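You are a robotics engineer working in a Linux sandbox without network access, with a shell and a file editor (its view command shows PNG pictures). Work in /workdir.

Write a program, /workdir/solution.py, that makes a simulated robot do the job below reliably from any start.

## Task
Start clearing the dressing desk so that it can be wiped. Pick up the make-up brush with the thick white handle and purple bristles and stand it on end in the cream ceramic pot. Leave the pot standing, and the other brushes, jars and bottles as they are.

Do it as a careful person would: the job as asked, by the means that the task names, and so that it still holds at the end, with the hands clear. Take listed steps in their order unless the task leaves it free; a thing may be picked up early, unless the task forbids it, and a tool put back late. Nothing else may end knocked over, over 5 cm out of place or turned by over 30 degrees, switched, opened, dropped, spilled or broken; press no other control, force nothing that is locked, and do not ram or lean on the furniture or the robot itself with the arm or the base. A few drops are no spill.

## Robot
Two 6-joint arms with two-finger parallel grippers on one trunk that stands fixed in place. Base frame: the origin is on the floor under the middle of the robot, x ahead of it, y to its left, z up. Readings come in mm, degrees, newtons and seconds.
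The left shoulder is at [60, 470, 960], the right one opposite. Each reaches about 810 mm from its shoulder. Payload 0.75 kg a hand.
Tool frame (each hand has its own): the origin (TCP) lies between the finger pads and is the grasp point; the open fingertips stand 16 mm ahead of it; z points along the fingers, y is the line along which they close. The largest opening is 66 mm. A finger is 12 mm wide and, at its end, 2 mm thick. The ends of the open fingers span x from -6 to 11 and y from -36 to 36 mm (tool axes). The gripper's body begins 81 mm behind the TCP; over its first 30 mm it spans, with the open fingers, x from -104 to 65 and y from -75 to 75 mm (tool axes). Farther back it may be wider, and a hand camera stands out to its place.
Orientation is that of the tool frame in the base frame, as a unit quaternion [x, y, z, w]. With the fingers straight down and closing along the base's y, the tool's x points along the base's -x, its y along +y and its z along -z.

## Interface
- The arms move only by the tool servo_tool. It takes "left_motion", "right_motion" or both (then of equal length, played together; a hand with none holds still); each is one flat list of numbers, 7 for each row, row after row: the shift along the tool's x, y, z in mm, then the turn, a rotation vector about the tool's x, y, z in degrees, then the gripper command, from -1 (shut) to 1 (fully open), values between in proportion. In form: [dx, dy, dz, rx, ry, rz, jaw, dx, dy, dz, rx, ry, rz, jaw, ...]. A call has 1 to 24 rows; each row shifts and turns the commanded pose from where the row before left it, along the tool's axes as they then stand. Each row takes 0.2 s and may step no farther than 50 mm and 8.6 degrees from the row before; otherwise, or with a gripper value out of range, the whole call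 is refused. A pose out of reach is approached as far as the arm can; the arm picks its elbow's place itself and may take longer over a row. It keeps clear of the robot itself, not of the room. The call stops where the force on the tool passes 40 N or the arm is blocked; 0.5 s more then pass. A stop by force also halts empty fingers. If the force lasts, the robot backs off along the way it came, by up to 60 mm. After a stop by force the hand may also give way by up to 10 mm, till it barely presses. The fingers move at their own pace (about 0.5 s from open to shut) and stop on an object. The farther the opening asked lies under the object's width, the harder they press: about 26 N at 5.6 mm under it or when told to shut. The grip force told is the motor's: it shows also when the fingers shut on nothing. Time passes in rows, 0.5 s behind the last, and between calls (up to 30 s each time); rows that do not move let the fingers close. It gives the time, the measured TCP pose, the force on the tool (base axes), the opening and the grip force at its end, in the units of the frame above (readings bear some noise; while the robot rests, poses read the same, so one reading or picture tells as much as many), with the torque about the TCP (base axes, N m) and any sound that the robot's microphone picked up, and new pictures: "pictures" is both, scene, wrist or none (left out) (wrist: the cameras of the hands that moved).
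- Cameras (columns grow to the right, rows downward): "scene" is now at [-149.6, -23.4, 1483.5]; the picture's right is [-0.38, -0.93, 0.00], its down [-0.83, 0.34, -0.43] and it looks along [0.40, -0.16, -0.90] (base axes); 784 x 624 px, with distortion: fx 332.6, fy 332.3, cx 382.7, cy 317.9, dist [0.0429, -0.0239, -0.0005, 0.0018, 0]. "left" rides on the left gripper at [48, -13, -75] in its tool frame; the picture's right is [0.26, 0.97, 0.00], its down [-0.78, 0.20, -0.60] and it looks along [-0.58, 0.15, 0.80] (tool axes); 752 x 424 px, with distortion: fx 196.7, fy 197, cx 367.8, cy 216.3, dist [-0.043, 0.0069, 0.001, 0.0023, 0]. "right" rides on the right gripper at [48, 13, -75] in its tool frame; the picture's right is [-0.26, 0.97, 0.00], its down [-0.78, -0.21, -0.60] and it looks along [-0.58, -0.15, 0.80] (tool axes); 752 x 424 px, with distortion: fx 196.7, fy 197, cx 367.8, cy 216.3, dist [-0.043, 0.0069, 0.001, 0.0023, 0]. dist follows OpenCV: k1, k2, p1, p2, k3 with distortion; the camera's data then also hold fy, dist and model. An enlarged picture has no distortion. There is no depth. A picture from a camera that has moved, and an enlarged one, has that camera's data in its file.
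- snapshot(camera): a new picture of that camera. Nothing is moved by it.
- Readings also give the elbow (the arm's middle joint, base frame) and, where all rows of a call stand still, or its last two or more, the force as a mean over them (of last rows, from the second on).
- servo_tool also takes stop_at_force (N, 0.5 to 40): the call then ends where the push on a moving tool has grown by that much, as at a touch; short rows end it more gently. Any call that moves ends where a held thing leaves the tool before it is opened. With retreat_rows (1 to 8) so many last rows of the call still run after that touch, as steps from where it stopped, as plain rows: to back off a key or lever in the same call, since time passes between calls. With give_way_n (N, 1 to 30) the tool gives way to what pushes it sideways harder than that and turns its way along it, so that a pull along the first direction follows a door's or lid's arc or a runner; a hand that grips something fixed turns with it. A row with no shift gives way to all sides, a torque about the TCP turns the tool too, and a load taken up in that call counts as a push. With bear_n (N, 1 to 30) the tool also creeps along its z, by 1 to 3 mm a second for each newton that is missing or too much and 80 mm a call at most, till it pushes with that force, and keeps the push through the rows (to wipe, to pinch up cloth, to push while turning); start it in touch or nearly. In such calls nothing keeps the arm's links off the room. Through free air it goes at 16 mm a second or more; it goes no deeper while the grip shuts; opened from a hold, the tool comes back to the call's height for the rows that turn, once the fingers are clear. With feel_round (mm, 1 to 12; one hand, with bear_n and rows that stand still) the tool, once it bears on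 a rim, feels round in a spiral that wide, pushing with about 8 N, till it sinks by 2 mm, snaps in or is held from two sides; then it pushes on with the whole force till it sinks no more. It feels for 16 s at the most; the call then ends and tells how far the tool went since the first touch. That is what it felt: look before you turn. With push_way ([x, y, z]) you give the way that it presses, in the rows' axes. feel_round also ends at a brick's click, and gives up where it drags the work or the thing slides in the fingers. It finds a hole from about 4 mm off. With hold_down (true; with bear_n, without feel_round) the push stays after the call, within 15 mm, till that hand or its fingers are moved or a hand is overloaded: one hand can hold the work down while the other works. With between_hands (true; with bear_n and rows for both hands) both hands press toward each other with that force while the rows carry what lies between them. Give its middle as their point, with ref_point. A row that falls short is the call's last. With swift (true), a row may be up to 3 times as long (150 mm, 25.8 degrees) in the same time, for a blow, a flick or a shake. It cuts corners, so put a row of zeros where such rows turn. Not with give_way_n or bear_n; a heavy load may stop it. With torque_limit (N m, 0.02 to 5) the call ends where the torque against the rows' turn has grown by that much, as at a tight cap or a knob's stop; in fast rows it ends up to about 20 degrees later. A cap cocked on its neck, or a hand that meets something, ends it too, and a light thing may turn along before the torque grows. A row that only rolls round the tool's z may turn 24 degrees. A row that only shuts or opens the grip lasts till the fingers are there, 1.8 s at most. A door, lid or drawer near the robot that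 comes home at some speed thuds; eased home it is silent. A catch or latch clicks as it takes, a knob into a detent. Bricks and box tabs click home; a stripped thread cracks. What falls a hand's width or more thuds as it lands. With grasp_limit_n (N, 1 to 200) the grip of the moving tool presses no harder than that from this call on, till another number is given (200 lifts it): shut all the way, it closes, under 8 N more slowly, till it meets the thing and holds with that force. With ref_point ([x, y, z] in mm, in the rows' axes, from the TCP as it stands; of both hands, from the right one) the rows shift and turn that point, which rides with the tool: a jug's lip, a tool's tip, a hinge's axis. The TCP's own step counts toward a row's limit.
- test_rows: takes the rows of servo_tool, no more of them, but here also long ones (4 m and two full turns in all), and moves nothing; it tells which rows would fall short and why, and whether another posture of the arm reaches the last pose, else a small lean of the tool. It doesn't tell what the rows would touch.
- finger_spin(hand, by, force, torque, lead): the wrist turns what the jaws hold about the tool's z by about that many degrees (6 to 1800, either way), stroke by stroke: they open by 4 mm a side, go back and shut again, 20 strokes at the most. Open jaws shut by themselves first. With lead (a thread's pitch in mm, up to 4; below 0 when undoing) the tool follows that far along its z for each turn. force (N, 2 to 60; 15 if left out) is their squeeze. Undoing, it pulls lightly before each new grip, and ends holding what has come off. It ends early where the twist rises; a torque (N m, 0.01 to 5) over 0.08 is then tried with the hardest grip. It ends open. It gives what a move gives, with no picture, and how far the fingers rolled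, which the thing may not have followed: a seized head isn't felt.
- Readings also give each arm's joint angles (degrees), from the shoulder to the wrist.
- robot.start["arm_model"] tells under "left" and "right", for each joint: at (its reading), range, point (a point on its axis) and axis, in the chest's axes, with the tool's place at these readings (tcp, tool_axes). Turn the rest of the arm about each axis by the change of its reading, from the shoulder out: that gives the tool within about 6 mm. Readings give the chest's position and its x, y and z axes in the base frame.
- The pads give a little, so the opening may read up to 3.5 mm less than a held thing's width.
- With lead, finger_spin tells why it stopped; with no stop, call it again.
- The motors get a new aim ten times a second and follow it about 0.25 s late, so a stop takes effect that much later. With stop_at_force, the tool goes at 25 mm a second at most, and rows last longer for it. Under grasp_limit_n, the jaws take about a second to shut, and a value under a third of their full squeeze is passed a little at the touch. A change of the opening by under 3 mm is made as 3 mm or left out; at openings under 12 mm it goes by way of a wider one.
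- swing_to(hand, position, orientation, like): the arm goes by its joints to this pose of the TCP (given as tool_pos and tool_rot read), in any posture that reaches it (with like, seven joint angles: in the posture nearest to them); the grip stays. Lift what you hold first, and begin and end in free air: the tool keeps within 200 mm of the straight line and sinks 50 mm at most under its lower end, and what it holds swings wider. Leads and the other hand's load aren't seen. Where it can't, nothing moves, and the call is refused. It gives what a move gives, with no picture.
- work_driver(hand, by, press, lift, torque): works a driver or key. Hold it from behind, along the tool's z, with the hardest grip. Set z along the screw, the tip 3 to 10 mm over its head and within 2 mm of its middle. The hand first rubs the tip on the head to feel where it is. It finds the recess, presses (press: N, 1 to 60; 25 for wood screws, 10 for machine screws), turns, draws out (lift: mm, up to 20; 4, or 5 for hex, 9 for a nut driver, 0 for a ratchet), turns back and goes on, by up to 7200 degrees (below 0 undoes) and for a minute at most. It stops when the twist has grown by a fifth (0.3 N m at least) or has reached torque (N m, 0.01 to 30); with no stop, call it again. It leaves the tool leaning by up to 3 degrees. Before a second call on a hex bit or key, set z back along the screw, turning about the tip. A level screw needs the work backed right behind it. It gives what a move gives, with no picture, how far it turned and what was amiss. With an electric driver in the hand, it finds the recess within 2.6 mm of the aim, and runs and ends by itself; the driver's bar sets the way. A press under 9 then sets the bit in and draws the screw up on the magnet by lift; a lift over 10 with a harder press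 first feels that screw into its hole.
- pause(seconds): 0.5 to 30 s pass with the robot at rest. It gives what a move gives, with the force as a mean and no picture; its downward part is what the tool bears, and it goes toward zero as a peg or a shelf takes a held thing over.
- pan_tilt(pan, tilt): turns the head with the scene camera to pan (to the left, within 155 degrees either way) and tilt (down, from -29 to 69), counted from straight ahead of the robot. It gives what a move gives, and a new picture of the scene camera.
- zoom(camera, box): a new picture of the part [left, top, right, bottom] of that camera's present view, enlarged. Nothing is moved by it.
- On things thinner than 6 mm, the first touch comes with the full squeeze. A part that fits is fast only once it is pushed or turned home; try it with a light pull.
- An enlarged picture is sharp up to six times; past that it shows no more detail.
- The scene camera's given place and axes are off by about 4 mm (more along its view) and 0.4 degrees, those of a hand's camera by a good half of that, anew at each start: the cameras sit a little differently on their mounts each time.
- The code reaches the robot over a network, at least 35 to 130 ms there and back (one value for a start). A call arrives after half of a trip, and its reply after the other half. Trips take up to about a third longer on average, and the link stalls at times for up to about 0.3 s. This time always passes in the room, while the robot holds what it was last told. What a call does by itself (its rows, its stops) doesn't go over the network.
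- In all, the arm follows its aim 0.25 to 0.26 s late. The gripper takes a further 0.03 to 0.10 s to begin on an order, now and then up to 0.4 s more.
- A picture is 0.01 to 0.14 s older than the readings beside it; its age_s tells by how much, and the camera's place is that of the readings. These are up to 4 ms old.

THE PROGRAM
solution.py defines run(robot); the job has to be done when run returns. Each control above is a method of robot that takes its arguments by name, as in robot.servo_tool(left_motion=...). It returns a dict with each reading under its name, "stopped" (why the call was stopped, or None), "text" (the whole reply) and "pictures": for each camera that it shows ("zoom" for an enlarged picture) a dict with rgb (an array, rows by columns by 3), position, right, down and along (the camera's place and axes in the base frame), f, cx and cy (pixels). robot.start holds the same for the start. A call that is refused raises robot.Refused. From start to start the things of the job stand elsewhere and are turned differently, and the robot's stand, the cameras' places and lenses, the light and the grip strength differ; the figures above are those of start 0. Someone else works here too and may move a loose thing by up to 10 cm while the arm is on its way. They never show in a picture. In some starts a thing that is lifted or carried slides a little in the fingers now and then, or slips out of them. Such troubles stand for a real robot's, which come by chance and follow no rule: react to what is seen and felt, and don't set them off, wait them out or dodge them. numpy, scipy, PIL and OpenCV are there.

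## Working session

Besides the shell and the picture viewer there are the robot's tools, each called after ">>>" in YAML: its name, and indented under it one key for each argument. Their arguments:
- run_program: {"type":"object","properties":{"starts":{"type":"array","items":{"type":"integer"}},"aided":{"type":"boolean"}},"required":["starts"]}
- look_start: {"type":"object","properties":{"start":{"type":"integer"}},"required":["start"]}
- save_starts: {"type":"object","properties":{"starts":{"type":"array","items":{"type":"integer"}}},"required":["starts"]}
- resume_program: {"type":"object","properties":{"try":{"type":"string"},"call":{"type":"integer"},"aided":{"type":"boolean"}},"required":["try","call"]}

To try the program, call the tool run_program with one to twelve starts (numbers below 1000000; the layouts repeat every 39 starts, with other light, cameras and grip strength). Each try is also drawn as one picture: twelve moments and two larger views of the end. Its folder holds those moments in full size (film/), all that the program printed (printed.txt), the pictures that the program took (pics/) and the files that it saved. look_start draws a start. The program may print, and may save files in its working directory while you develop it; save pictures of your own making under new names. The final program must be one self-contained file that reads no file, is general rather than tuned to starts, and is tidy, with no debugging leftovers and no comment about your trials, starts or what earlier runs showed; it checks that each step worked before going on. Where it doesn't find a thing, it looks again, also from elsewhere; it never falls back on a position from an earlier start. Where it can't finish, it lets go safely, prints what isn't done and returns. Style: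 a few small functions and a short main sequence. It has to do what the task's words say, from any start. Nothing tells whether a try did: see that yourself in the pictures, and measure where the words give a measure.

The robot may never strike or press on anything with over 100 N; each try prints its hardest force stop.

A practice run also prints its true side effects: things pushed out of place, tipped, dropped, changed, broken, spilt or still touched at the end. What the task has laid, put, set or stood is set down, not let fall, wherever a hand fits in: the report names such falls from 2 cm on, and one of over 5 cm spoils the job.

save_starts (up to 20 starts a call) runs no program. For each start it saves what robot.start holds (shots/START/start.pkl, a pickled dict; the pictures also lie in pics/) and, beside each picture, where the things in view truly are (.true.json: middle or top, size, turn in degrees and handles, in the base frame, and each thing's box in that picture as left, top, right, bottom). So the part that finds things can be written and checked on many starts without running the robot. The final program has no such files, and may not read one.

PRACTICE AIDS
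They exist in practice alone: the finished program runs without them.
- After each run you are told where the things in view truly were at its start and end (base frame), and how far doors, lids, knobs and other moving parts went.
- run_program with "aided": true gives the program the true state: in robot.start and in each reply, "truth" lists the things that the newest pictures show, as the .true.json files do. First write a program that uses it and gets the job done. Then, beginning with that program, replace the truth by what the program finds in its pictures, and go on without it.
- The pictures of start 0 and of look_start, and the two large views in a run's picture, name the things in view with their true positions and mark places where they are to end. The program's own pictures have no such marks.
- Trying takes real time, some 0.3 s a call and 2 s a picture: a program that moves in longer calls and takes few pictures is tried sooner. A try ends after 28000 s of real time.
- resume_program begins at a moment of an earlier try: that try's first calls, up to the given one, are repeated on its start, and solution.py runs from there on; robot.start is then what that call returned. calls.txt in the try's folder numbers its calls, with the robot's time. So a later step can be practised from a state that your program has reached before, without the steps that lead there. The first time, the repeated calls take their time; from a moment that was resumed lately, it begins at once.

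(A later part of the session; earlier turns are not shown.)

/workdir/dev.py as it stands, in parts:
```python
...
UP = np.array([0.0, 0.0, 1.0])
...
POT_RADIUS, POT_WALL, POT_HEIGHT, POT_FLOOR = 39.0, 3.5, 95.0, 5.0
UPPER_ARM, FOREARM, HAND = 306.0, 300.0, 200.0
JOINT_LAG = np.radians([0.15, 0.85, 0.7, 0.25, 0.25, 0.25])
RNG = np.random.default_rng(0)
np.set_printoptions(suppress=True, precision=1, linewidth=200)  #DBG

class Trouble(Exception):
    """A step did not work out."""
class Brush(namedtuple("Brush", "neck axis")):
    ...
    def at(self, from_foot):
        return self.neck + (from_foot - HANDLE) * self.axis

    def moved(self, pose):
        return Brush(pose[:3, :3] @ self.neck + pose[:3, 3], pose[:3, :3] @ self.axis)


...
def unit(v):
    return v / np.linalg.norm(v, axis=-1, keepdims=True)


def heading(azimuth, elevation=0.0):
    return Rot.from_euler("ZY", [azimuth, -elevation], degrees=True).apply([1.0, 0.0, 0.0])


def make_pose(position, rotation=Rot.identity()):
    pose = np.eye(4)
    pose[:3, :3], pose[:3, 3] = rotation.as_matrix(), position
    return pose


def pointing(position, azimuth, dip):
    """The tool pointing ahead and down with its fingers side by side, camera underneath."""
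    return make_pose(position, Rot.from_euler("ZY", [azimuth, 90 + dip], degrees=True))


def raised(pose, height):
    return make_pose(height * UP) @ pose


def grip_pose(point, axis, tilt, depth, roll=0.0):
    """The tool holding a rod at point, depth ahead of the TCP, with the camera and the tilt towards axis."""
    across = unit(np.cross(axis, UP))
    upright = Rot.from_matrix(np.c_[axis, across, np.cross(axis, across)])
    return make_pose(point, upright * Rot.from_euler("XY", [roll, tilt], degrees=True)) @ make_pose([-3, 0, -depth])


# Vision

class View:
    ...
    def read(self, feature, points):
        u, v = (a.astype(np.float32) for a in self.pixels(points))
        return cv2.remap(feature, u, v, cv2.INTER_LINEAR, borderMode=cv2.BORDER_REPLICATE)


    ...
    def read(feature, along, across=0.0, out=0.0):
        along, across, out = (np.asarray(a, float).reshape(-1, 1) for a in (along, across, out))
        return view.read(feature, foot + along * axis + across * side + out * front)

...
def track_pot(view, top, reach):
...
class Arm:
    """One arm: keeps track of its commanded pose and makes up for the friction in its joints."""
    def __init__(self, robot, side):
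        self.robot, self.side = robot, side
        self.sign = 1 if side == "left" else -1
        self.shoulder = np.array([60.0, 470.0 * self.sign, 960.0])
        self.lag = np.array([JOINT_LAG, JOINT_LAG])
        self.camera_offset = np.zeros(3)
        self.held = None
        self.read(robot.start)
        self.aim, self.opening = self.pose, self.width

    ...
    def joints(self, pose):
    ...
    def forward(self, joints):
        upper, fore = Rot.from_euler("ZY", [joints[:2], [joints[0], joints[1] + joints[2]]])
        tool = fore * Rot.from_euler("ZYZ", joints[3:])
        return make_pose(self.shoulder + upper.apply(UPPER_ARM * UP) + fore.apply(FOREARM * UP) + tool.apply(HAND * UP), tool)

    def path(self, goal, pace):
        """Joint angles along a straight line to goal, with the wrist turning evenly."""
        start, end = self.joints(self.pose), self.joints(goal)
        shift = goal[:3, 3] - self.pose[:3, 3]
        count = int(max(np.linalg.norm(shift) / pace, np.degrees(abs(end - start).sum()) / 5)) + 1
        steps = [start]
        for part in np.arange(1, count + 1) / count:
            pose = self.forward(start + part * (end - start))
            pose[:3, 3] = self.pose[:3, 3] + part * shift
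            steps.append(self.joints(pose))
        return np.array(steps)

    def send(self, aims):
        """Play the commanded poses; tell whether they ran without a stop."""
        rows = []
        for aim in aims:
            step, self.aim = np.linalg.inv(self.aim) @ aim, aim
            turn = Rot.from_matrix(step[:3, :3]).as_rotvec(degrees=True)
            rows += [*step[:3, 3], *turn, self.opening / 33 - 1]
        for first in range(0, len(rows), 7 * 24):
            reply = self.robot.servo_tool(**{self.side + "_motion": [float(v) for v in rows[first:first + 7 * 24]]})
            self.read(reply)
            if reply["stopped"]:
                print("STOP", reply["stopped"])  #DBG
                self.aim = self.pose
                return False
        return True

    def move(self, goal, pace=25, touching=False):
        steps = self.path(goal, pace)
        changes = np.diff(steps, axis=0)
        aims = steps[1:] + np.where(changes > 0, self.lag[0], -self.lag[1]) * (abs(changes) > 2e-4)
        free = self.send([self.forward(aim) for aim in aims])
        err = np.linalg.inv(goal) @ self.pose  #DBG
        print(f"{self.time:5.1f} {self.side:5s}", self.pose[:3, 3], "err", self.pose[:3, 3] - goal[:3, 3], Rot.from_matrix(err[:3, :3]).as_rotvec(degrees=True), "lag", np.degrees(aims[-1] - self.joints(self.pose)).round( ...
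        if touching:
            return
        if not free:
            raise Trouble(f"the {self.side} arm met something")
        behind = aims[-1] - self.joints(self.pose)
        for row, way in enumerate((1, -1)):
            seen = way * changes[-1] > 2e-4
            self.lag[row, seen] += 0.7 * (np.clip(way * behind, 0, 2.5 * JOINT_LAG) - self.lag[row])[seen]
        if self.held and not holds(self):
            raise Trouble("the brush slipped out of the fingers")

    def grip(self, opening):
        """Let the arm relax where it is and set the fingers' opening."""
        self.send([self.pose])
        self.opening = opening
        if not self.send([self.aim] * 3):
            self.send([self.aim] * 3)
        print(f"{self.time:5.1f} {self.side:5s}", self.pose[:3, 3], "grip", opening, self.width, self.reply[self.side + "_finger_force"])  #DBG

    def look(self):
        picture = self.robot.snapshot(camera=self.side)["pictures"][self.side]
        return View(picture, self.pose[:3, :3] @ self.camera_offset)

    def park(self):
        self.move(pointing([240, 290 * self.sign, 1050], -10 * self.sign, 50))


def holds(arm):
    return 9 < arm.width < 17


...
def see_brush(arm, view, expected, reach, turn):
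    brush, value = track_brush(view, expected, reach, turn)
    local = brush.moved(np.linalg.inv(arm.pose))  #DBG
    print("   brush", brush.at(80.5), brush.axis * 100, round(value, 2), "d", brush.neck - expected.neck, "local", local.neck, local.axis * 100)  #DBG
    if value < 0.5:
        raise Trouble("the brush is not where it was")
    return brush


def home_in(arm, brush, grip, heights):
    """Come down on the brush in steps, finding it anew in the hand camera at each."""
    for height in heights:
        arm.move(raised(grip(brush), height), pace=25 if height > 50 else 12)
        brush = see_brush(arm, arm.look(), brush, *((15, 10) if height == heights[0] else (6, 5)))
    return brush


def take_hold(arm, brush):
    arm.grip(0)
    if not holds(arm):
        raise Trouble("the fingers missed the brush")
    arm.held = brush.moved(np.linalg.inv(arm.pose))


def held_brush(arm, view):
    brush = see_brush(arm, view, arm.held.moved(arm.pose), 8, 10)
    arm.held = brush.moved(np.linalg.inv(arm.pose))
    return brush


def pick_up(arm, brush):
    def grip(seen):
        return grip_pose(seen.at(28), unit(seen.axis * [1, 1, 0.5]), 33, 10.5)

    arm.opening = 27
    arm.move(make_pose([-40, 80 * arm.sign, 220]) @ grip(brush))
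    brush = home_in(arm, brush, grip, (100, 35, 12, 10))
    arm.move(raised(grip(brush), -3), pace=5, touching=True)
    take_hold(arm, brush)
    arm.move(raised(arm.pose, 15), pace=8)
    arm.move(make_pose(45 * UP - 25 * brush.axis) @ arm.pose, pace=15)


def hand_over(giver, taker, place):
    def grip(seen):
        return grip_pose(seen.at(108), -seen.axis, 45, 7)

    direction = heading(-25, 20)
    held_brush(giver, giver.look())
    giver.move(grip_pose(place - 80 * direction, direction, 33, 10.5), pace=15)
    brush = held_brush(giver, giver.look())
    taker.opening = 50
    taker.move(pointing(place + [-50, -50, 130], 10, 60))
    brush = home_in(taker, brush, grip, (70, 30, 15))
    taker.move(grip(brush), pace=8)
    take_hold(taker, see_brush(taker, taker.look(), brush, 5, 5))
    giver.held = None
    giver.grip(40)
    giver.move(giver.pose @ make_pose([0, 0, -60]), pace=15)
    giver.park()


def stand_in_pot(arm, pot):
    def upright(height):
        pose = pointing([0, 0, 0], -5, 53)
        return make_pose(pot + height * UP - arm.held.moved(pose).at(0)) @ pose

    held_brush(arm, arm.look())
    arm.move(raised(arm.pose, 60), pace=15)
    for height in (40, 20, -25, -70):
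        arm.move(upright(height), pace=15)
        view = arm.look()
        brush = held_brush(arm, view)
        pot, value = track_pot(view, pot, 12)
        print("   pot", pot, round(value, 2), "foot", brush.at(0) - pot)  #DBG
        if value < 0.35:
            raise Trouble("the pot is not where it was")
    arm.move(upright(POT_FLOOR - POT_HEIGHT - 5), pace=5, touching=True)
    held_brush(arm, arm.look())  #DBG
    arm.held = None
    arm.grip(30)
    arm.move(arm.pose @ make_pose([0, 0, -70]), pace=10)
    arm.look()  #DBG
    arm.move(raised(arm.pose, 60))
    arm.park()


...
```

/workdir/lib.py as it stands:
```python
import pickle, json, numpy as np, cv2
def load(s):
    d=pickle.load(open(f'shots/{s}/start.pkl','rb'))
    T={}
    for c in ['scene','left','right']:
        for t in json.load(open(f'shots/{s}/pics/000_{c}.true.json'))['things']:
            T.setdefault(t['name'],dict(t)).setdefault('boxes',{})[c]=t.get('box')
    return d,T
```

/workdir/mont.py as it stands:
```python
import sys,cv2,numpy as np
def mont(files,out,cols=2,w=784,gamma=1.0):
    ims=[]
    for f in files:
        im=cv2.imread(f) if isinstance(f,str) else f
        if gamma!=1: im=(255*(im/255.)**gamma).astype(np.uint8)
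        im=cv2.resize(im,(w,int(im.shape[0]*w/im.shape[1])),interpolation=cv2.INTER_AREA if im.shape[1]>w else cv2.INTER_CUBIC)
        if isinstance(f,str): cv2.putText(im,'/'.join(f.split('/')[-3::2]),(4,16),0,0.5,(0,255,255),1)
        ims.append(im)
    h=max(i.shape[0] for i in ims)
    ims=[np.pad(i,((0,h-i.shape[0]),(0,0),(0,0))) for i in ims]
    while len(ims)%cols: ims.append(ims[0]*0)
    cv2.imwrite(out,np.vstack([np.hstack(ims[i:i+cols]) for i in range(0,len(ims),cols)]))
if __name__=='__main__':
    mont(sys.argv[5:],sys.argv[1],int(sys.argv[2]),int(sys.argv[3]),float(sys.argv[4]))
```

View /workdir/pics/a.png

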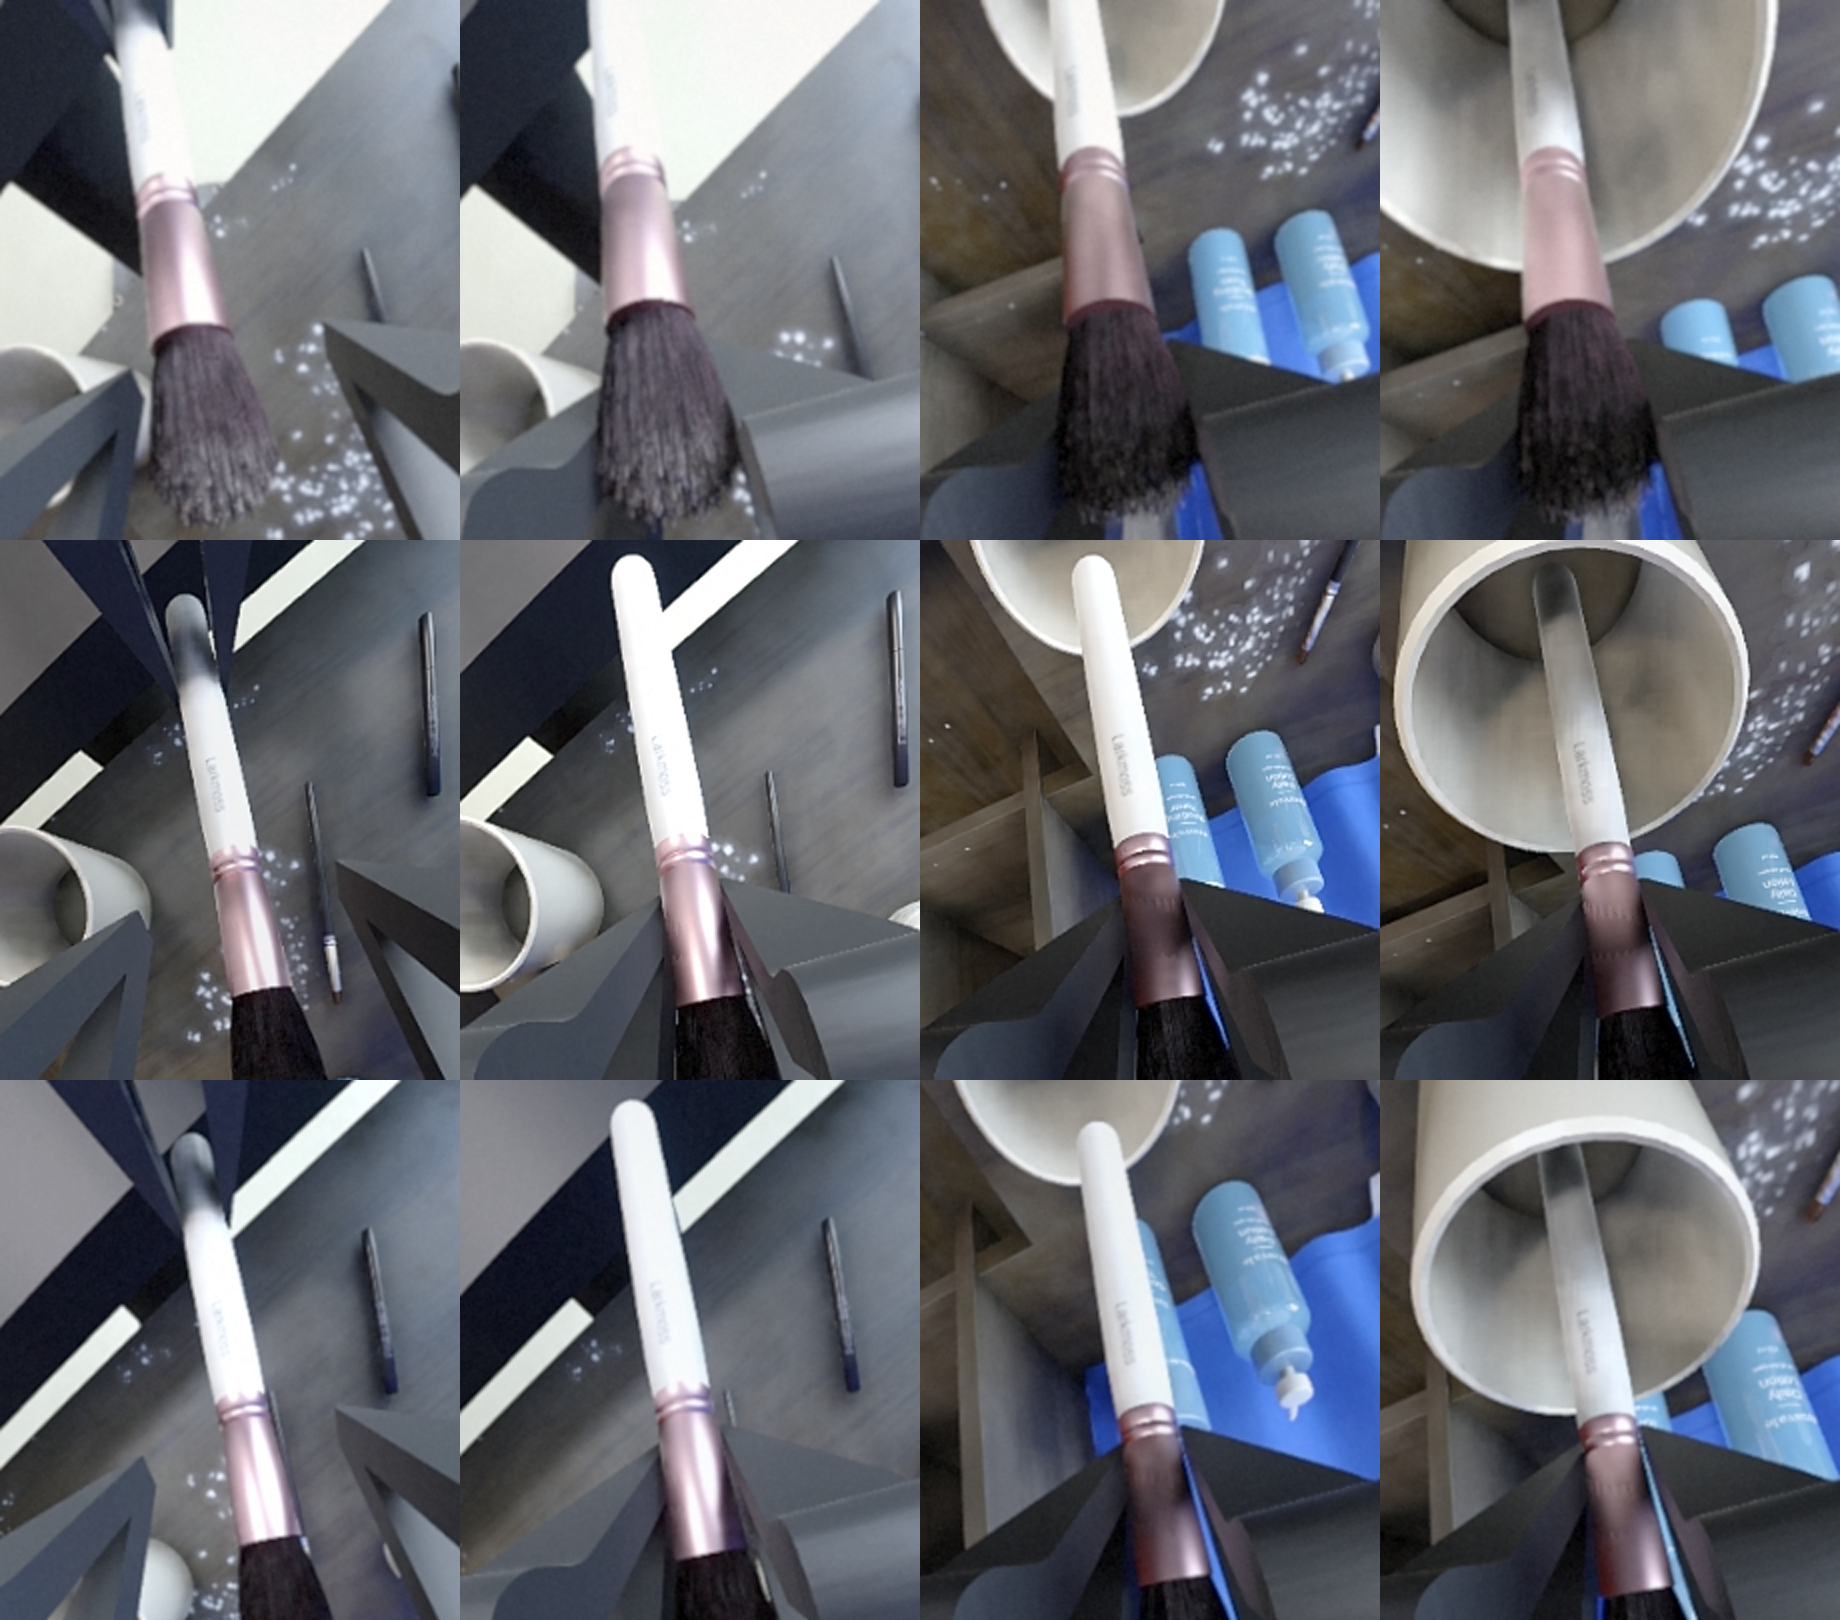

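```bash
cd /workdir && python3 mont.py pics/a.png 2 900 0.8 runs/006_start4/pics/012_zoom.png runs/006_start4/pics/091_zoom.png $(ls runs/006_start2/pics/*zoom.png)
```

```text
(no output)
```

View /workdir/pics/a.png

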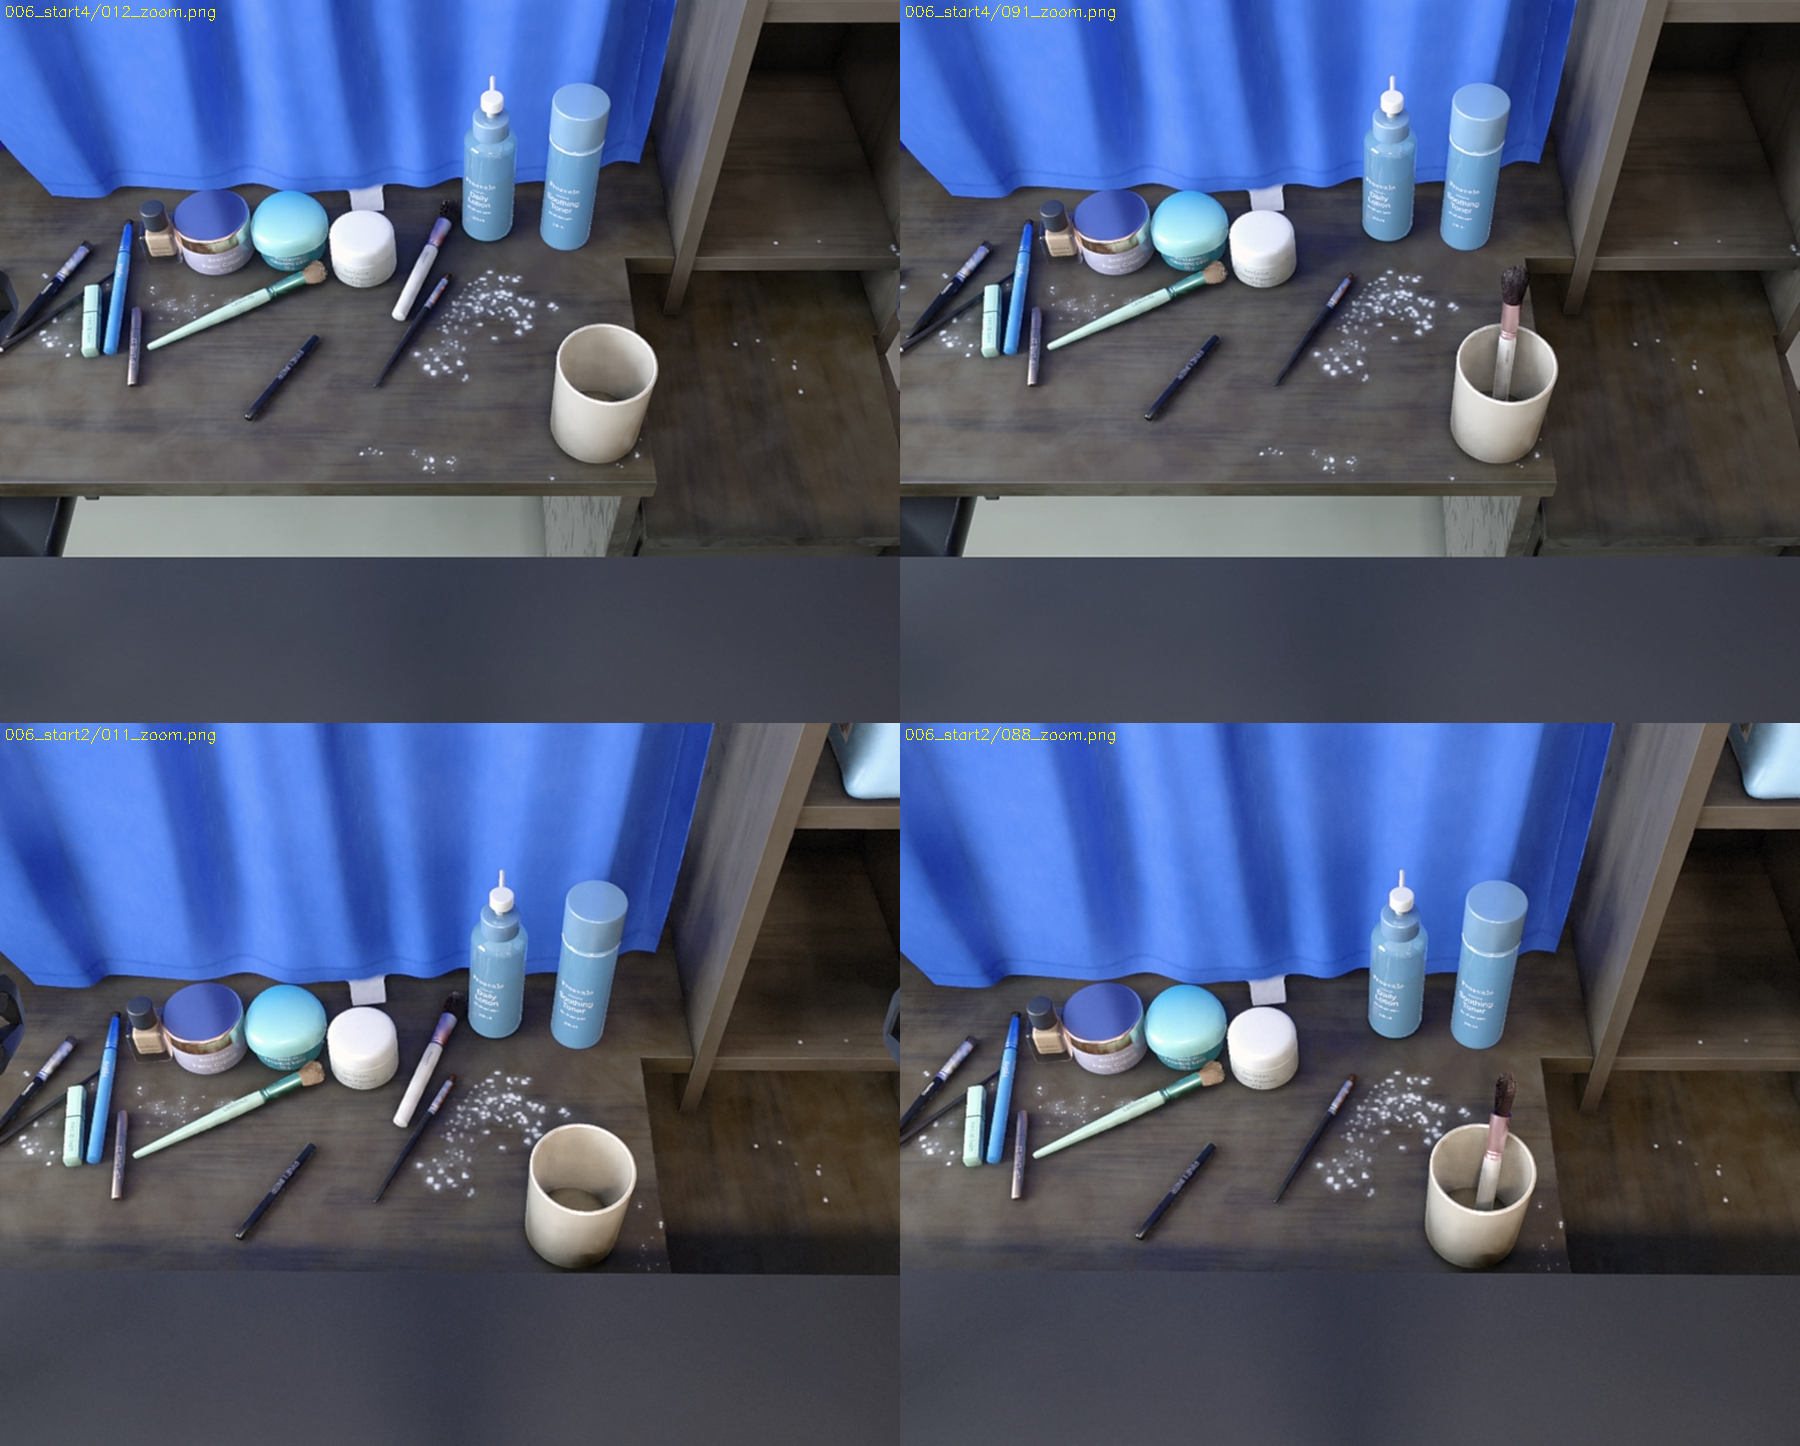

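```bash
cd /workdir && for s in 1 2; do cut -c1-190 runs/006_start$s/printed.txt | sed -n 16,36p; echo; done
```

```text
   brush [432.9 -74.7 755.7] [ 95.4 -29.8   3.2] 0.75 d [-0.2  0.2 -0. ] local [50.3 -0.2 51.3] [84.8 -0.2 53.1]
 51.4 left  [375.4 -57.6 766.2] err [ 0.6 -1.   8.1] [ 0.   0.6 -0.1] lag [0.13, 2.0, -0.13, -0.27, -0.81, -0.02] w 26.7 F [-9.0, 19.7, 12.8]
 53.5 left  [375.3 -56.6 765.5] grip 0 11.7 32.7
 54.5 left  [373.  -52.4 766.8] err [ -2.3   4.2 -13.7] [ 1.  -0.9  0.5] lag [0.09, -1.69, 0.29, -0.19, -0.15, 0.44] w 11.7 F [11.1, -23.0, -8.0]
 55.8 left  [347.9 -44.7 808. ] err [-1.3  0.2 -3. ] [ 0.3 -0.1 -0.3] lag [0.11, -1.66, 0.36, -0.43, -0.15, 0.44] w 11.7 F [8.8, -21.8, -8.2]
   brush [406.8 -62.5 798.1] [ 94.3 -29.6 -15. ] 0.74 d [ 1.1 -0.6 -0.7] local [53.2  0.7 49. ] [74.   1.9 67.2]
 62.1 left  [252.3 -22.8 904.9] err [-0.3  1.1  3.3] [ 0.2  0.4 -0.1] lag [0.15, -1.15, 0.17, -0.0, -0.87, 0.04] w 11.7 F [2.0, -19.3, -6.0]
   brush [307.8 -48.6 914. ] [ 90.3 -42.8   3.7] 0.76 d [ 0.3  0.4 -3.9] local [50.1  0.2 51.5] [62.6  1.  78. ]
 66.9 right [ 279.7 -109.  1053.7] err [-0.3  1.  -1.3] [ 0.1 -0.2 -0.4] lag [-0.37, 0.66, -0.79, 0.61, 0.39, -0.32] w 49.9 F [-4.7, -12.0, -6.1]
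 76.4 right [342.1 -63.  989. ] err [3.2 0.3 0.9] [ 0.1  0.2 -0.3] lag [-0.07, -0.09, 0.75, 0.29, -0.48, -0.27] w 49.9 F [-9.4, -7.2, -0.1]
   brush [299.2 -58.1 907.8] [ 87.9 -41.9  22.7] 0.78 d [-8.8 -9.5 -4.3] local [-31.1 -14.   78.9] [-55.6  -0.6 -83.1]
 79.1 right [330.5 -73.2 937.8] err [  1.4  -0.9 -10.6] [1.1 0.2 0.6] lag [0.12, -2.07, 0.71, 0.23, -0.65, -0.21] w 49.9 F [18.1, 15.5, -0.7]
   brush [299.1 -58.2 907.7] [ 88.5 -41.   21.9] 0.76 d [-0.1  0.  -0.1] local [ 6.4  0.8 37. ] [-71.    0.5 -70.4]
 80.2 right [329.5 -72.7 930.5] err [ 0.4 -0.6 -2.5] [ 0.  -0.3  0.1] lag [-0.01, -1.7, 0.31, 0.61, -0.2, -0.12] w 49.9 F [14.9, 14.3, 0.0]
   brush [299.2 -57.7 907.4] [ 88.6 -41.1  21.5] 0.74 d [ 0.2  0.5 -0.3] local [ 9.2  0.9 30.5] [-71.3  -0.1 -70.1]
 81.3 right [329.3 -71.  918.1] err [-0.   0.6  0.5] [-0.2 -0.2 -0.1] lag [-0.23, 0.37, 0.31, 0.61, -0.04, -0.2] w 49.9 F [2.3, 1.9, 5.1]
   brush [298.4 -57.6 907.5] [ 88.7 -40.9  21.3] 0.72 d [-0.8  0.1  0. ] local [15.6 -0.9 20. ] [-71.1   0.4 -70.3]
 83.5 right [329.3 -71.2 918.4] grip 0 12.6 33.1
 85.6 left  [249.7 -21.5 907.6] grip 40 39.7 0.0
 87.4 left  [205.4  -1.1 945.7] err [-0.4  0.1  2.6] [0.2 0.3 0. ] lag [0.18, -1.14, 0.37, -0.44, -0.54, 0.37] w 39.7 F [1.6, -17.4, -5.0]
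100.9 left  [ 236.7  291.9 1055.1] err [-3.3  1.9  5.1] [ 0.8 -0.9 -0.6] lag [1.32, 0.3, 0.12, -0.95, -0.64, 0.94] w 39.7 F [3.8, -11.8, 4.0]

   brush [429.7  17.4 759. ] [ 92.7 -37.4   2. ] 0.79 d [0.  0.1 0.3] local [50.1  0.7 51.7] [84.7  0.6 53.2]
 46.0 left  [374.7  37.9 767.2] err [ 1.3 -2.2  5.2] [-0.4  0.5 -0.5] lag [-0.1, 1.26, 0.1, 0.42, -0.45, -0.16] w 27.3 F [-1.7, 1.4, 9.4]
 48.2 left  [375.   38.1 767.1] grip 0 11.8 29.9
 49.1 left  [373.3  42.8 771. ] err [ -1.7   4.7 -11.1] [ 1.1 -0.9  0.7] lag [0.07, -1.82, 0.62, -0.33, -0.18, 0.44] w 11.8 F [7.3, -12.3, -9.9]
 50.9 left  [349.9  53.6 813.5] err [-0.2  1.4 -2. ] [ 0.4 -0.4  0.1] lag [-0.13, -1.67, 0.72, 0.28, -0.25, -0.1] w 11.8 F [8.0, -13.7, -8.6]
   brush [405.5  33.5 804. ] [ 92.  -38.3  -8.6] 0.75 d [ 0.8  0.1 -1. ] local [52.4 -1.6 46.2] [79.1  1.6 61.2]
 56.6 left  [253.2  24.9 902. ] err [0.6 0.1 0.4] [ 0.3  0.3 -0. ] lag [-0.05, -1.72, 0.82, 0.45, -0.39, -0.39] w 11.8 F [2.9, -15.8, -7.0]
   brush [306.9   1.9 914.4] [ 89.  -44.1  11.6] 0.78 d [-0.1 -0.2 -0.8] local [51.7 -1.3 46.7] [68.7  2.8 72.6]
 62.2 right [ 278.7  -59.4 1053. ] err [-1.3  1.9 -2. ] [ 0.1 -0.  -0.1] lag [-0.29, 0.46, -0.55, 0.41, 0.2, -0.51] w 49.9 F [-4.4, -15.8, -6.9]
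 72.1 right [338.2 -11.9 991.7] err [0.8 1.3 0.5] [ 0.1 -0.1 -0. ] lag [-0.22, -0.19, 0.98, 0.35, -0.46, -0.5] w 49.9 F [-14.7, -14.9, -3.8]
   brush [306.1   3.9 904.9] [ 87.4 -36.1  32.6] 0.73 d [-1.   2.8 -7.4] local [-31.    0.7  82. ] [-53.9   6.3 -84. ]
 74.5 right [338.4  -7.8 940.9] err [ 3.   0.4 -7.9] [ 0.6 -0.1  0.2] lag [0.13, -2.24, 1.96, 0.15, -1.0, -0.38] w 49.9 F [20.3, 22.1, 4.0]
   brush [306.6   4.1 906.8] [ 88.8 -33.6  31.5] 0.79 d [0.7 0.4 1.8] local [ 8.4 -0.5 38.5] [-71.6   2.3 -69.8]
 75.4 right [336.5  -8.  933.7] err [ 0.  -0.8 -1.7] [0.3 0.1 0.2] lag [-0.15, 0.01, 1.38, 0.34, -0.73, -0.44] w 49.9 F [4.3, 5.8, 6.2]
   brush [306.8   3.9 907.5] [ 88.6 -33.7  31.8] 0.77 d [ 0.2 -0.2  0.7] local [ 9.7  0.7 30.7] [-70.4  -0.3 -71. ]
 76.6 right [336.4  -8.5 920.3] err [-0.2 -1.1 -0.9] [ 0.3  0.  -0.1] lag [0.13, -1.75, 1.3, 0.05, -0.81, -0.28] w 49.9 F [16.8, 19.5, 2.9]
   brush [306.8   4.2 907.7] [ 88.9 -33.1  31.6] 0.77 d [-0.   0.3  0.2] local [16.1  1.5 18.6] [-70.8   0.2 -70.6]
 79.1 right [337.5  -8.  922.3] grip 0 12.9 30.3
 81.7 left  [252.3  26.5 905.3] grip 40 39.8 0.1
 83.7 left  [209.1  48.3 942.2] err [0.6 1.4 1.4] [-0.1  0.4  0.3] lag [-0.07, -1.37, 0.37, -0.62, -0.05, 0.27] w 39.8 F [2.1, -15.7, -5.5]
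 96.4 left  [ 237.1  292.4 1053.9] err [-2.9  2.4  3.9] [ 1.  -0.4 -1.1] lag [0.62, 0.06, -0.35, -0.35, -0.25, 0.23] w 39.8 F [1.2, -8.0, -2.1]
```

```bash
cd /workdir && python3 - <<'E'
import cv2,numpy as np,glob
from mont import mont
ims=[]
for r in ('006_start0','006_start4','006_start2'):
    F=sorted(glob.glob(f'runs/{r}/pics/*left.png'))
    for f in [F[2],F[5],F[6],F[7]]:
        im=cv2.imread(f)[0:270,270:500]; im=(255*(im/255.)**.7).astype(np.uint8); ims.append(cv2.resize(im,None,fx=2,fy=2,interpolation=cv2.INTER_CUBIC))
mont(ims,'pics/a.png',6,310)
E
```

```text
(no output)
```

View /workdir/pics/a.png

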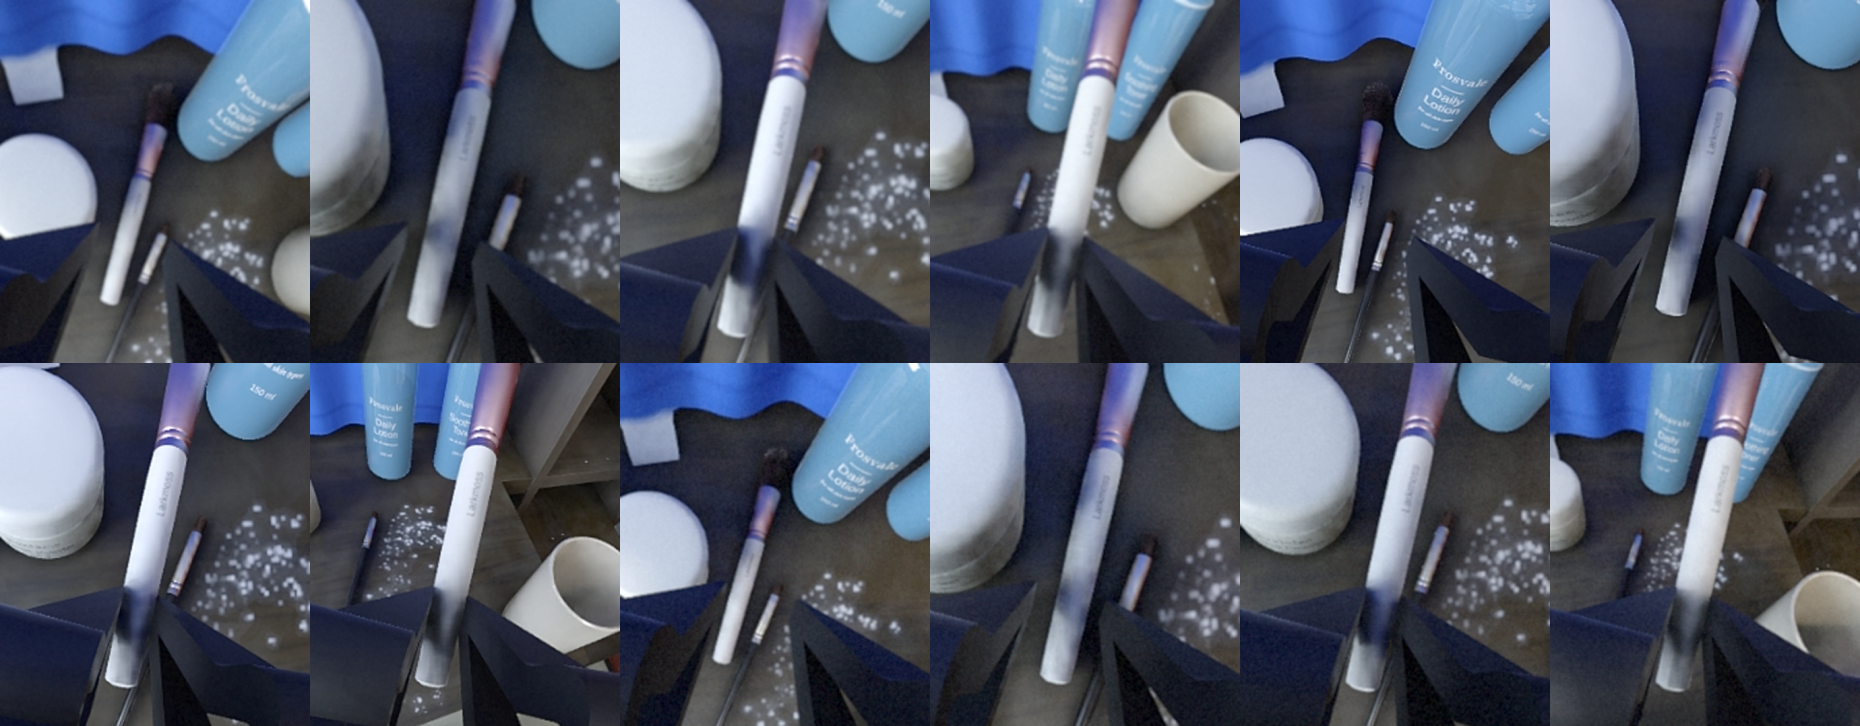

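```bash
cd /workdir && python3 - <<'E'
import re
d=open('dev.py').read()
def sub(a,b,new):
    global d
    i=d.index(a); j=d.index(b,i); d=d[:i]+new+d[j:]
d=d.replace("JOINT_LAG = np.radians([0.15, 0.85, 0.7, 0.25, 0.25, 0.25])","JOINT_LAG = np.radians([[0.12, 0.6, 0.45, 0.3, 0.2, 0.25], [-0.12, -1.4, -0.45, -0.3, -0.45, -0.25]])")
d=d.replace("        self.lag = np.array([JOINT_LAG, JOINT_LAG])\n","")
d=d.replace("np.degrees(abs(end - start).sum()) / 5","np.degrees(abs(end - start).max()) / 7")
sub("            rows += [*step","        for first in range","""            parts = int(max(np.linalg.norm(step[:3, 3]) / 49, np.linalg.norm(turn) / 8.5)) + 1
            for part in range(parts):
                shift = Rot.from_rotvec(-turn * part / parts, degrees=True).apply(step[:3, 3] / parts)
                rows += [*shift, *turn / parts, self.opening / 33 - 1]
""")
sub("    def move(self","    def grip(self",'''    def move(self, goal, pace=35, touching=False):
        """Go to goal, with each joint's command leading it by what friction holds back."""
        steps = self.path(goal, pace)
        lead, changes = self.joints(self.aim) - steps[0], np.diff(steps, axis=0)
        leads = np.where(changes > 0, np.maximum(lead, JOINT_LAG[0]), np.minimum(lead, JOINT_LAG[1]))
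        free = self.send([self.forward(aim) for aim in steps[1:] + leads * (abs(changes) > 2e-4)])
        err = np.linalg.inv(goal) @ self.pose  #DBG
        print(f"{self.time:5.1f} {self.side:5s}", self.pose[:3, 3], "err", self.pose[:3, 3] - goal[:3, 3], Rot.from_matrix(err[:3, :3]).as_rotvec(degrees=True), "lag", np.degrees(self.joints(self.aim) - self.joints(self.pose)).round(2).tolist(), "w", self.width, "F", self.reply[self.side + "_force"])  #DBG
        if not free and not touching:
            raise Trouble(f"the {self.side} arm met something")
        if self.held and not holds(self):
            raise Trouble("the brush slipped out of the fingers")

    def settle(self, goal, pace=12):
        for _ in range(3):
            self.move(goal, pace)
            if np.linalg.norm(self.pose[:3, 3] - goal[:3, 3]) < 2:
                return

''')
sub("    def park(self","def holds",'''    def park(self):
        pose = pointing([240, 290 * self.sign, 1050], -10 * self.sign, 50)
        now = self.joints(self.pose)
        self.move(min(pose, pose @ HALF_TURN, key=lambda p: abs(self.joints(p) - now).sum()))


''')
d=d.replace("RNG = np","HALF_TURN = np.diag([-1.0, -1.0, 1.0, 1.0])\nRNG = np")
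d=d.replace('''    local = brush.moved''','''    DUMP.append((arm.side, arm.time, view.picture, arm.camera_offset, arm.pose, tuple(expected), reach, turn, tuple(brush), bool(arm.held))); pickle.dump(DUMP, open("dump.pkl", "wb"))  #DBG
    local = brush.moved''')
d=d.replace("np.set_printoptions","import pickle; DUMP = []  #DBG\nnp.set_printoptions")
sub("def home_in","def take_hold",'''def home_in(arm, brush, grip, heights):
    """Come down on the brush in steps, finding it anew in the hand camera at each."""
    arm.move(raised(grip(brush), heights[0]))
    brush = see_brush(arm, arm.look(), brush, 20, 10)
    for height in heights[1:]:
        arm.settle(raised(grip(brush), height))
        brush = see_brush(arm, arm.look(), brush, 7, 5)
    return brush


''')
d=d.replace("arm.opening = 27","arm.opening = 23").replace("(100, 35, 12, 10)","(100, 40, 14)").replace("raised(grip(brush), -3), pace=5","raised(grip(brush), -1), pace=5")
d=d.replace("    take_hold(arm, brush)\n    arm.move(raised","    take_hold(arm, brush.moved(make_pose(arm.pose[:3, 3] - grip(brush)[:3, 3])))\n    arm.move(raised")
d=d.replace("-seen.axis, 45, 7)","-seen.axis, 45, 7, roll=-30)")
d=d.replace("    held_brush(giver, giver.look())\n    giver.move","    giver.move").replace("    brush = held_brush(giver, giver.look())\n","    brush = giver.held.moved(giver.pose)\n    giver.look()  #DBG\n")
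d=d.replace("(70, 30, 15))\n    taker.move(grip(brush), pace=8)","(70, 45, 22))\n    taker.settle(grip(brush))")
sub("    for height in (40, 20","    arm.held = None\n    arm.grip(30)",'''    arm.move(upright(40))
    for height in (20, -25, -65):
        view = arm.look()
        if height > -30:
            held_brush(arm, view)
        pot, value = track_pot(view, pot, 12)
        print("   pot", pot, round(value, 2), "foot", arm.held.moved(arm.pose).at(0) - pot)  #DBG
        DUMP.append(("pot", arm.time, view.picture, arm.camera_offset, arm.pose, pot)); pickle.dump(DUMP, open("dump.pkl", "wb"))  #DBG
        if value < 0.35:
            raise Trouble("the pot is not where it was")
        arm.settle(upright(height))
    arm.look()  #DBG
    arm.move(upright(POT_FLOOR - POT_HEIGHT - 2), pace=6, touching=True)
    arm.look()  #DBG
''')
open('dev.py','w').write(d)
E
python3 - <<'E'
import sys; sys.path.insert(0,'/workdir')
import os; os.chdir('/workdir')
import dev as D, numpy as np
from lib import load
class R: pass
r=R(); r.start,T=load(2); a=D.Arm(r,'right')
for H in ([330,-60,925],[400,-10,925],[400,-60,925],[330,-10,925]):
  for roll in (-30,0,30):
    for h in (0,70):
        p=D.raised(D.grip_pose(np.array(H,float),-D.heading(-25,20),45,7,roll),h)
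        print(H,roll,h,np.linalg.norm(p[:3,3]-200*p[:3,2]-a.shoulder).round(),np.degrees(a.joints(p)))
E
```

```text
[330, -60, 925] -30 0 466.0 [42.9 34.1 79.5 38.9 61.9 33.6]
[330, -60, 925] -30 70 491.0 [42.9 30.  71.9 35.9 71.3 41.3]
[330, -60, 925] 0 0 534.0 [46.6 45.6 56.5 23.7 86.6 68.3]
[330, -60, 925] 0 70 558.0 [46.6 43.8 46.1 23.9 97.8 73.3]
[330, -60, 925] 30 0 598.0 [ 48.2  67.7  19.   22.9 121.   97. ]
[330, -60, 925] 30 70 617.0 [ 48.2  70.8   0.   28.4 135.5 105.8]
[400, -10, 925] -30 0 548.0 [41.7 51.  50.4 35.8 72.3 40.6]
[400, -10, 925] -30 70 569.0 [41.7 49.3 40.  34.3 82.3 47.7]
[400, -10, 925] 0 0 615.0 [ 45.   75.8   0.   25.2 111.3  77.8]
[400, -10, 925] 0 70 636.0 [ 45.   69.6   0.   26.4 116.8  80.8]
[400, -10, 925] 30 0 680.0 [ 46.6  78.7   0.   24.3 129.   99.2]
[400, -10, 925] 30 70 697.0 [ 46.6  73.1   0.   26.5 134.2 102.4]
[400, -60, 925] -30 0 517.0 [37.4 44.1 62.7 37.  70.5 33.7]
[400, -60, 925] -30 70 540.0 [37.4 41.1 54.1 35.2 79.8 40.8]
[400, -60, 925] 0 0 582.0 [41.4 59.  32.2 23.1 98.7 67.9]
[400, -60, 925] 0 70 604.0 [ 41.4  64.2   8.6  25.4 115.4  75.8]
[400, -60, 925] 30 0 645.0 [ 43.5  78.1   0.   22.8 130.8  95.8]
[400, -60, 925] 30 70 663.0 [ 43.5  72.2   0.   25.1 136.2  99.2]
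[330, -10, 925] -30 0 500.0 [47.2 40.5 68.8 37.5 62.8 40.1]
[330, -10, 925] -30 70 523.0 [47.2 37.1 60.7 34.7 72.1 47.5]
[330, -10, 925] 0 0 570.0 [50.2 54.9 39.8 24.1 91.9 74.6]
[330, -10, 925] 0 70 592.0 [ 50.2  55.9  24.5  25.  104.9  80.6]
[330, -10, 925] 30 0 635.0 [ 51.3  77.9   0.   27.  127.8 104.9]
[330, -10, 925] 30 70 653.0 [ 51.3  71.9   0.   29.4 133.1 108.6]
```

```bash
cd /workdir && python3 - <<'E'
d=open('dev.py').read()
def sub(a,b,new):
    global d
    i=d.index(a); j=d.index(b,i); d=d[:i]+new+d[j:]
sub("def grip_pose","# Vision",'''def grip_pose(point, axis, tilt, depth, roll=0.0, gap=0.0):
    """The tool holding a rod at point, depth ahead of the TCP, or waiting gap above that.

    The camera is on the side that axis points to and the fingers lean that way by tilt.
    """
    across = unit(np.cross(axis, UP))
    facing = Rot.from_matrix(np.c_[axis, across, np.cross(axis, across)]) * Rot.from_euler("X", roll, degrees=True)
    leaning = Rot.from_euler("Y", tilt, degrees=True)
    return make_pose(point, facing) @ make_pose([0, 0, -gap], leaning) @ make_pose([-3, 0, -depth])


''')
d=d.replace("raised(grip(brush), heights[0])","grip(brush, heights[0])").replace("raised(grip(brush), height)","grip(brush, height)").replace("raised(grip(brush), -1)","grip(brush, -1)")
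d=d.replace("def grip(seen):","def grip(seen, gap=0):").replace("33, 10.5)\n\n    arm.opening","33, 10.5, gap=gap)\n\n    arm.opening").replace("roll=-30)","-30, gap)")
open('dev.py','w').write(d)
E
cp dev.py solution.py; sed -n '/^# The job/,$p' dev.py | grep -v '#DBG'
```

```text
# The job

def survey(robot):
    """Find brush and pot with the scene camera."""
    view = View(robot.pan_tilt(pan=0, tilt=52)["pictures"]["scene"])
    u, v = view.pixels(np.array([[x, y, DESK + 50] for x in DESK_X for y in DESK_Y]))
    reply = robot.zoom(camera="scene", box=[int(u.min()), int(v.min()) - 15, int(u.max()), int(v.max()) + 15])
    view = View(reply["pictures"]["zoom"])
    brush, brush_value = search_brush(view, DESK_X, DESK_Y)
    pot, pot_value = search_pot(view, DESK_X, DESK_Y)
    return brush if brush_value > 0.55 else None, pot if pot_value > 0.45 else None


def see_brush(arm, view, expected, reach, turn):
    brush, value = track_brush(view, expected, reach, turn)
    if value < 0.5:
        raise Trouble("the brush is not where it was")
    return brush


def home_in(arm, brush, grip, heights):
    """Come down on the brush in steps, finding it anew in the hand camera at each."""
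    arm.move(grip(brush, heights[0]))
    brush = see_brush(arm, arm.look(), brush, 20, 10)
    for height in heights[1:]:
        arm.settle(grip(brush, height))
        brush = see_brush(arm, arm.look(), brush, 7, 5)
    return brush


def take_hold(arm, brush):
    arm.grip(0)
    if not holds(arm):
        raise Trouble("the fingers missed the brush")
    arm.held = brush.moved(np.linalg.inv(arm.pose))


def held_brush(arm, view):
    brush = see_brush(arm, view, arm.held.moved(arm.pose), 8, 10)
    arm.held = brush.moved(np.linalg.inv(arm.pose))
    return brush


def pick_up(arm, brush):
    def grip(seen, gap=0):
        return grip_pose(seen.at(28), unit(seen.axis * [1, 1, 0.5]), 33, 10.5, gap=gap)

    arm.opening = 23
    arm.move(make_pose([-40, 80 * arm.sign, 220]) @ grip(brush))
    brush = home_in(arm, brush, grip, (100, 40, 14))
    arm.move(grip(brush, -1), pace=5, touching=True)
    take_hold(arm, brush.moved(make_pose(arm.pose[:3, 3] - grip(brush)[:3, 3])))
    arm.move(raised(arm.pose, 15), pace=8)
    arm.move(make_pose(45 * UP - 25 * brush.axis) @ arm.pose, pace=15)


def hand_over(giver, taker, place):
    def grip(seen, gap=0):
        return grip_pose(seen.at(108), -seen.axis, 45, 7, -30, gap)

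    direction = heading(-25, 20)
    giver.move(grip_pose(place - 80 * direction, direction, 33, 10.5), pace=15)
    brush = giver.held.moved(giver.pose)
    taker.opening = 50
    taker.move(pointing(place + [-50, -50, 130], 10, 60))
    brush = home_in(taker, brush, grip, (70, 45, 22))
    taker.settle(grip(brush))
    take_hold(taker, see_brush(taker, taker.look(), brush, 5, 5))
    giver.held = None
    giver.grip(40)
    giver.move(giver.pose @ make_pose([0, 0, -60]), pace=15)
    giver.park()


def stand_in_pot(arm, pot):
    def upright(height):
        pose = pointing([0, 0, 0], -5, 53)
        return make_pose(pot + height * UP - arm.held.moved(pose).at(0)) @ pose

    held_brush(arm, arm.look())
    arm.move(raised(arm.pose, 60), pace=15)
    arm.move(upright(40))
    for height in (20, -25, -65):
        view = arm.look()
        if height > -30:
            held_brush(arm, view)
        pot, value = track_pot(view, pot, 12)
        if value < 0.35:
            raise Trouble("the pot is not where it was")
        arm.settle(upright(height))
    arm.move(upright(POT_FLOOR - POT_HEIGHT - 2), pace=6, touching=True)
    arm.held = None
    arm.grip(30)
    arm.move(arm.pose @ make_pose([0, 0, -70]), pace=10)
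    arm.move(raised(arm.pose, 60))
    arm.park()


def run(robot):
    left, right = arms = Arm(robot, "left"), Arm(robot, "right")
    for arm in arms:
        arm.move(pointing([240, arm.pose[1, 3], 1060], -10 * arm.sign, 70))
        arm.park()
        arm.camera_offset = finger_offset(arm.look(), arm.pose, arm.width)
    try:
        brush, pot = survey(robot)
        pick_up(left, brush)
        x, y, _ = brush.at(LENGTH / 2)
        hand_over(left, right, np.array([np.clip(x - 110, 330, 400), np.clip(y - 30, -60, -10), 925]))
        stand_in_pot(right, pot)
        survey(robot)
    except Trouble as trouble:
        print("TROUBLE", trouble)
        survey(robot)
        for arm in arms: arm.look()
```

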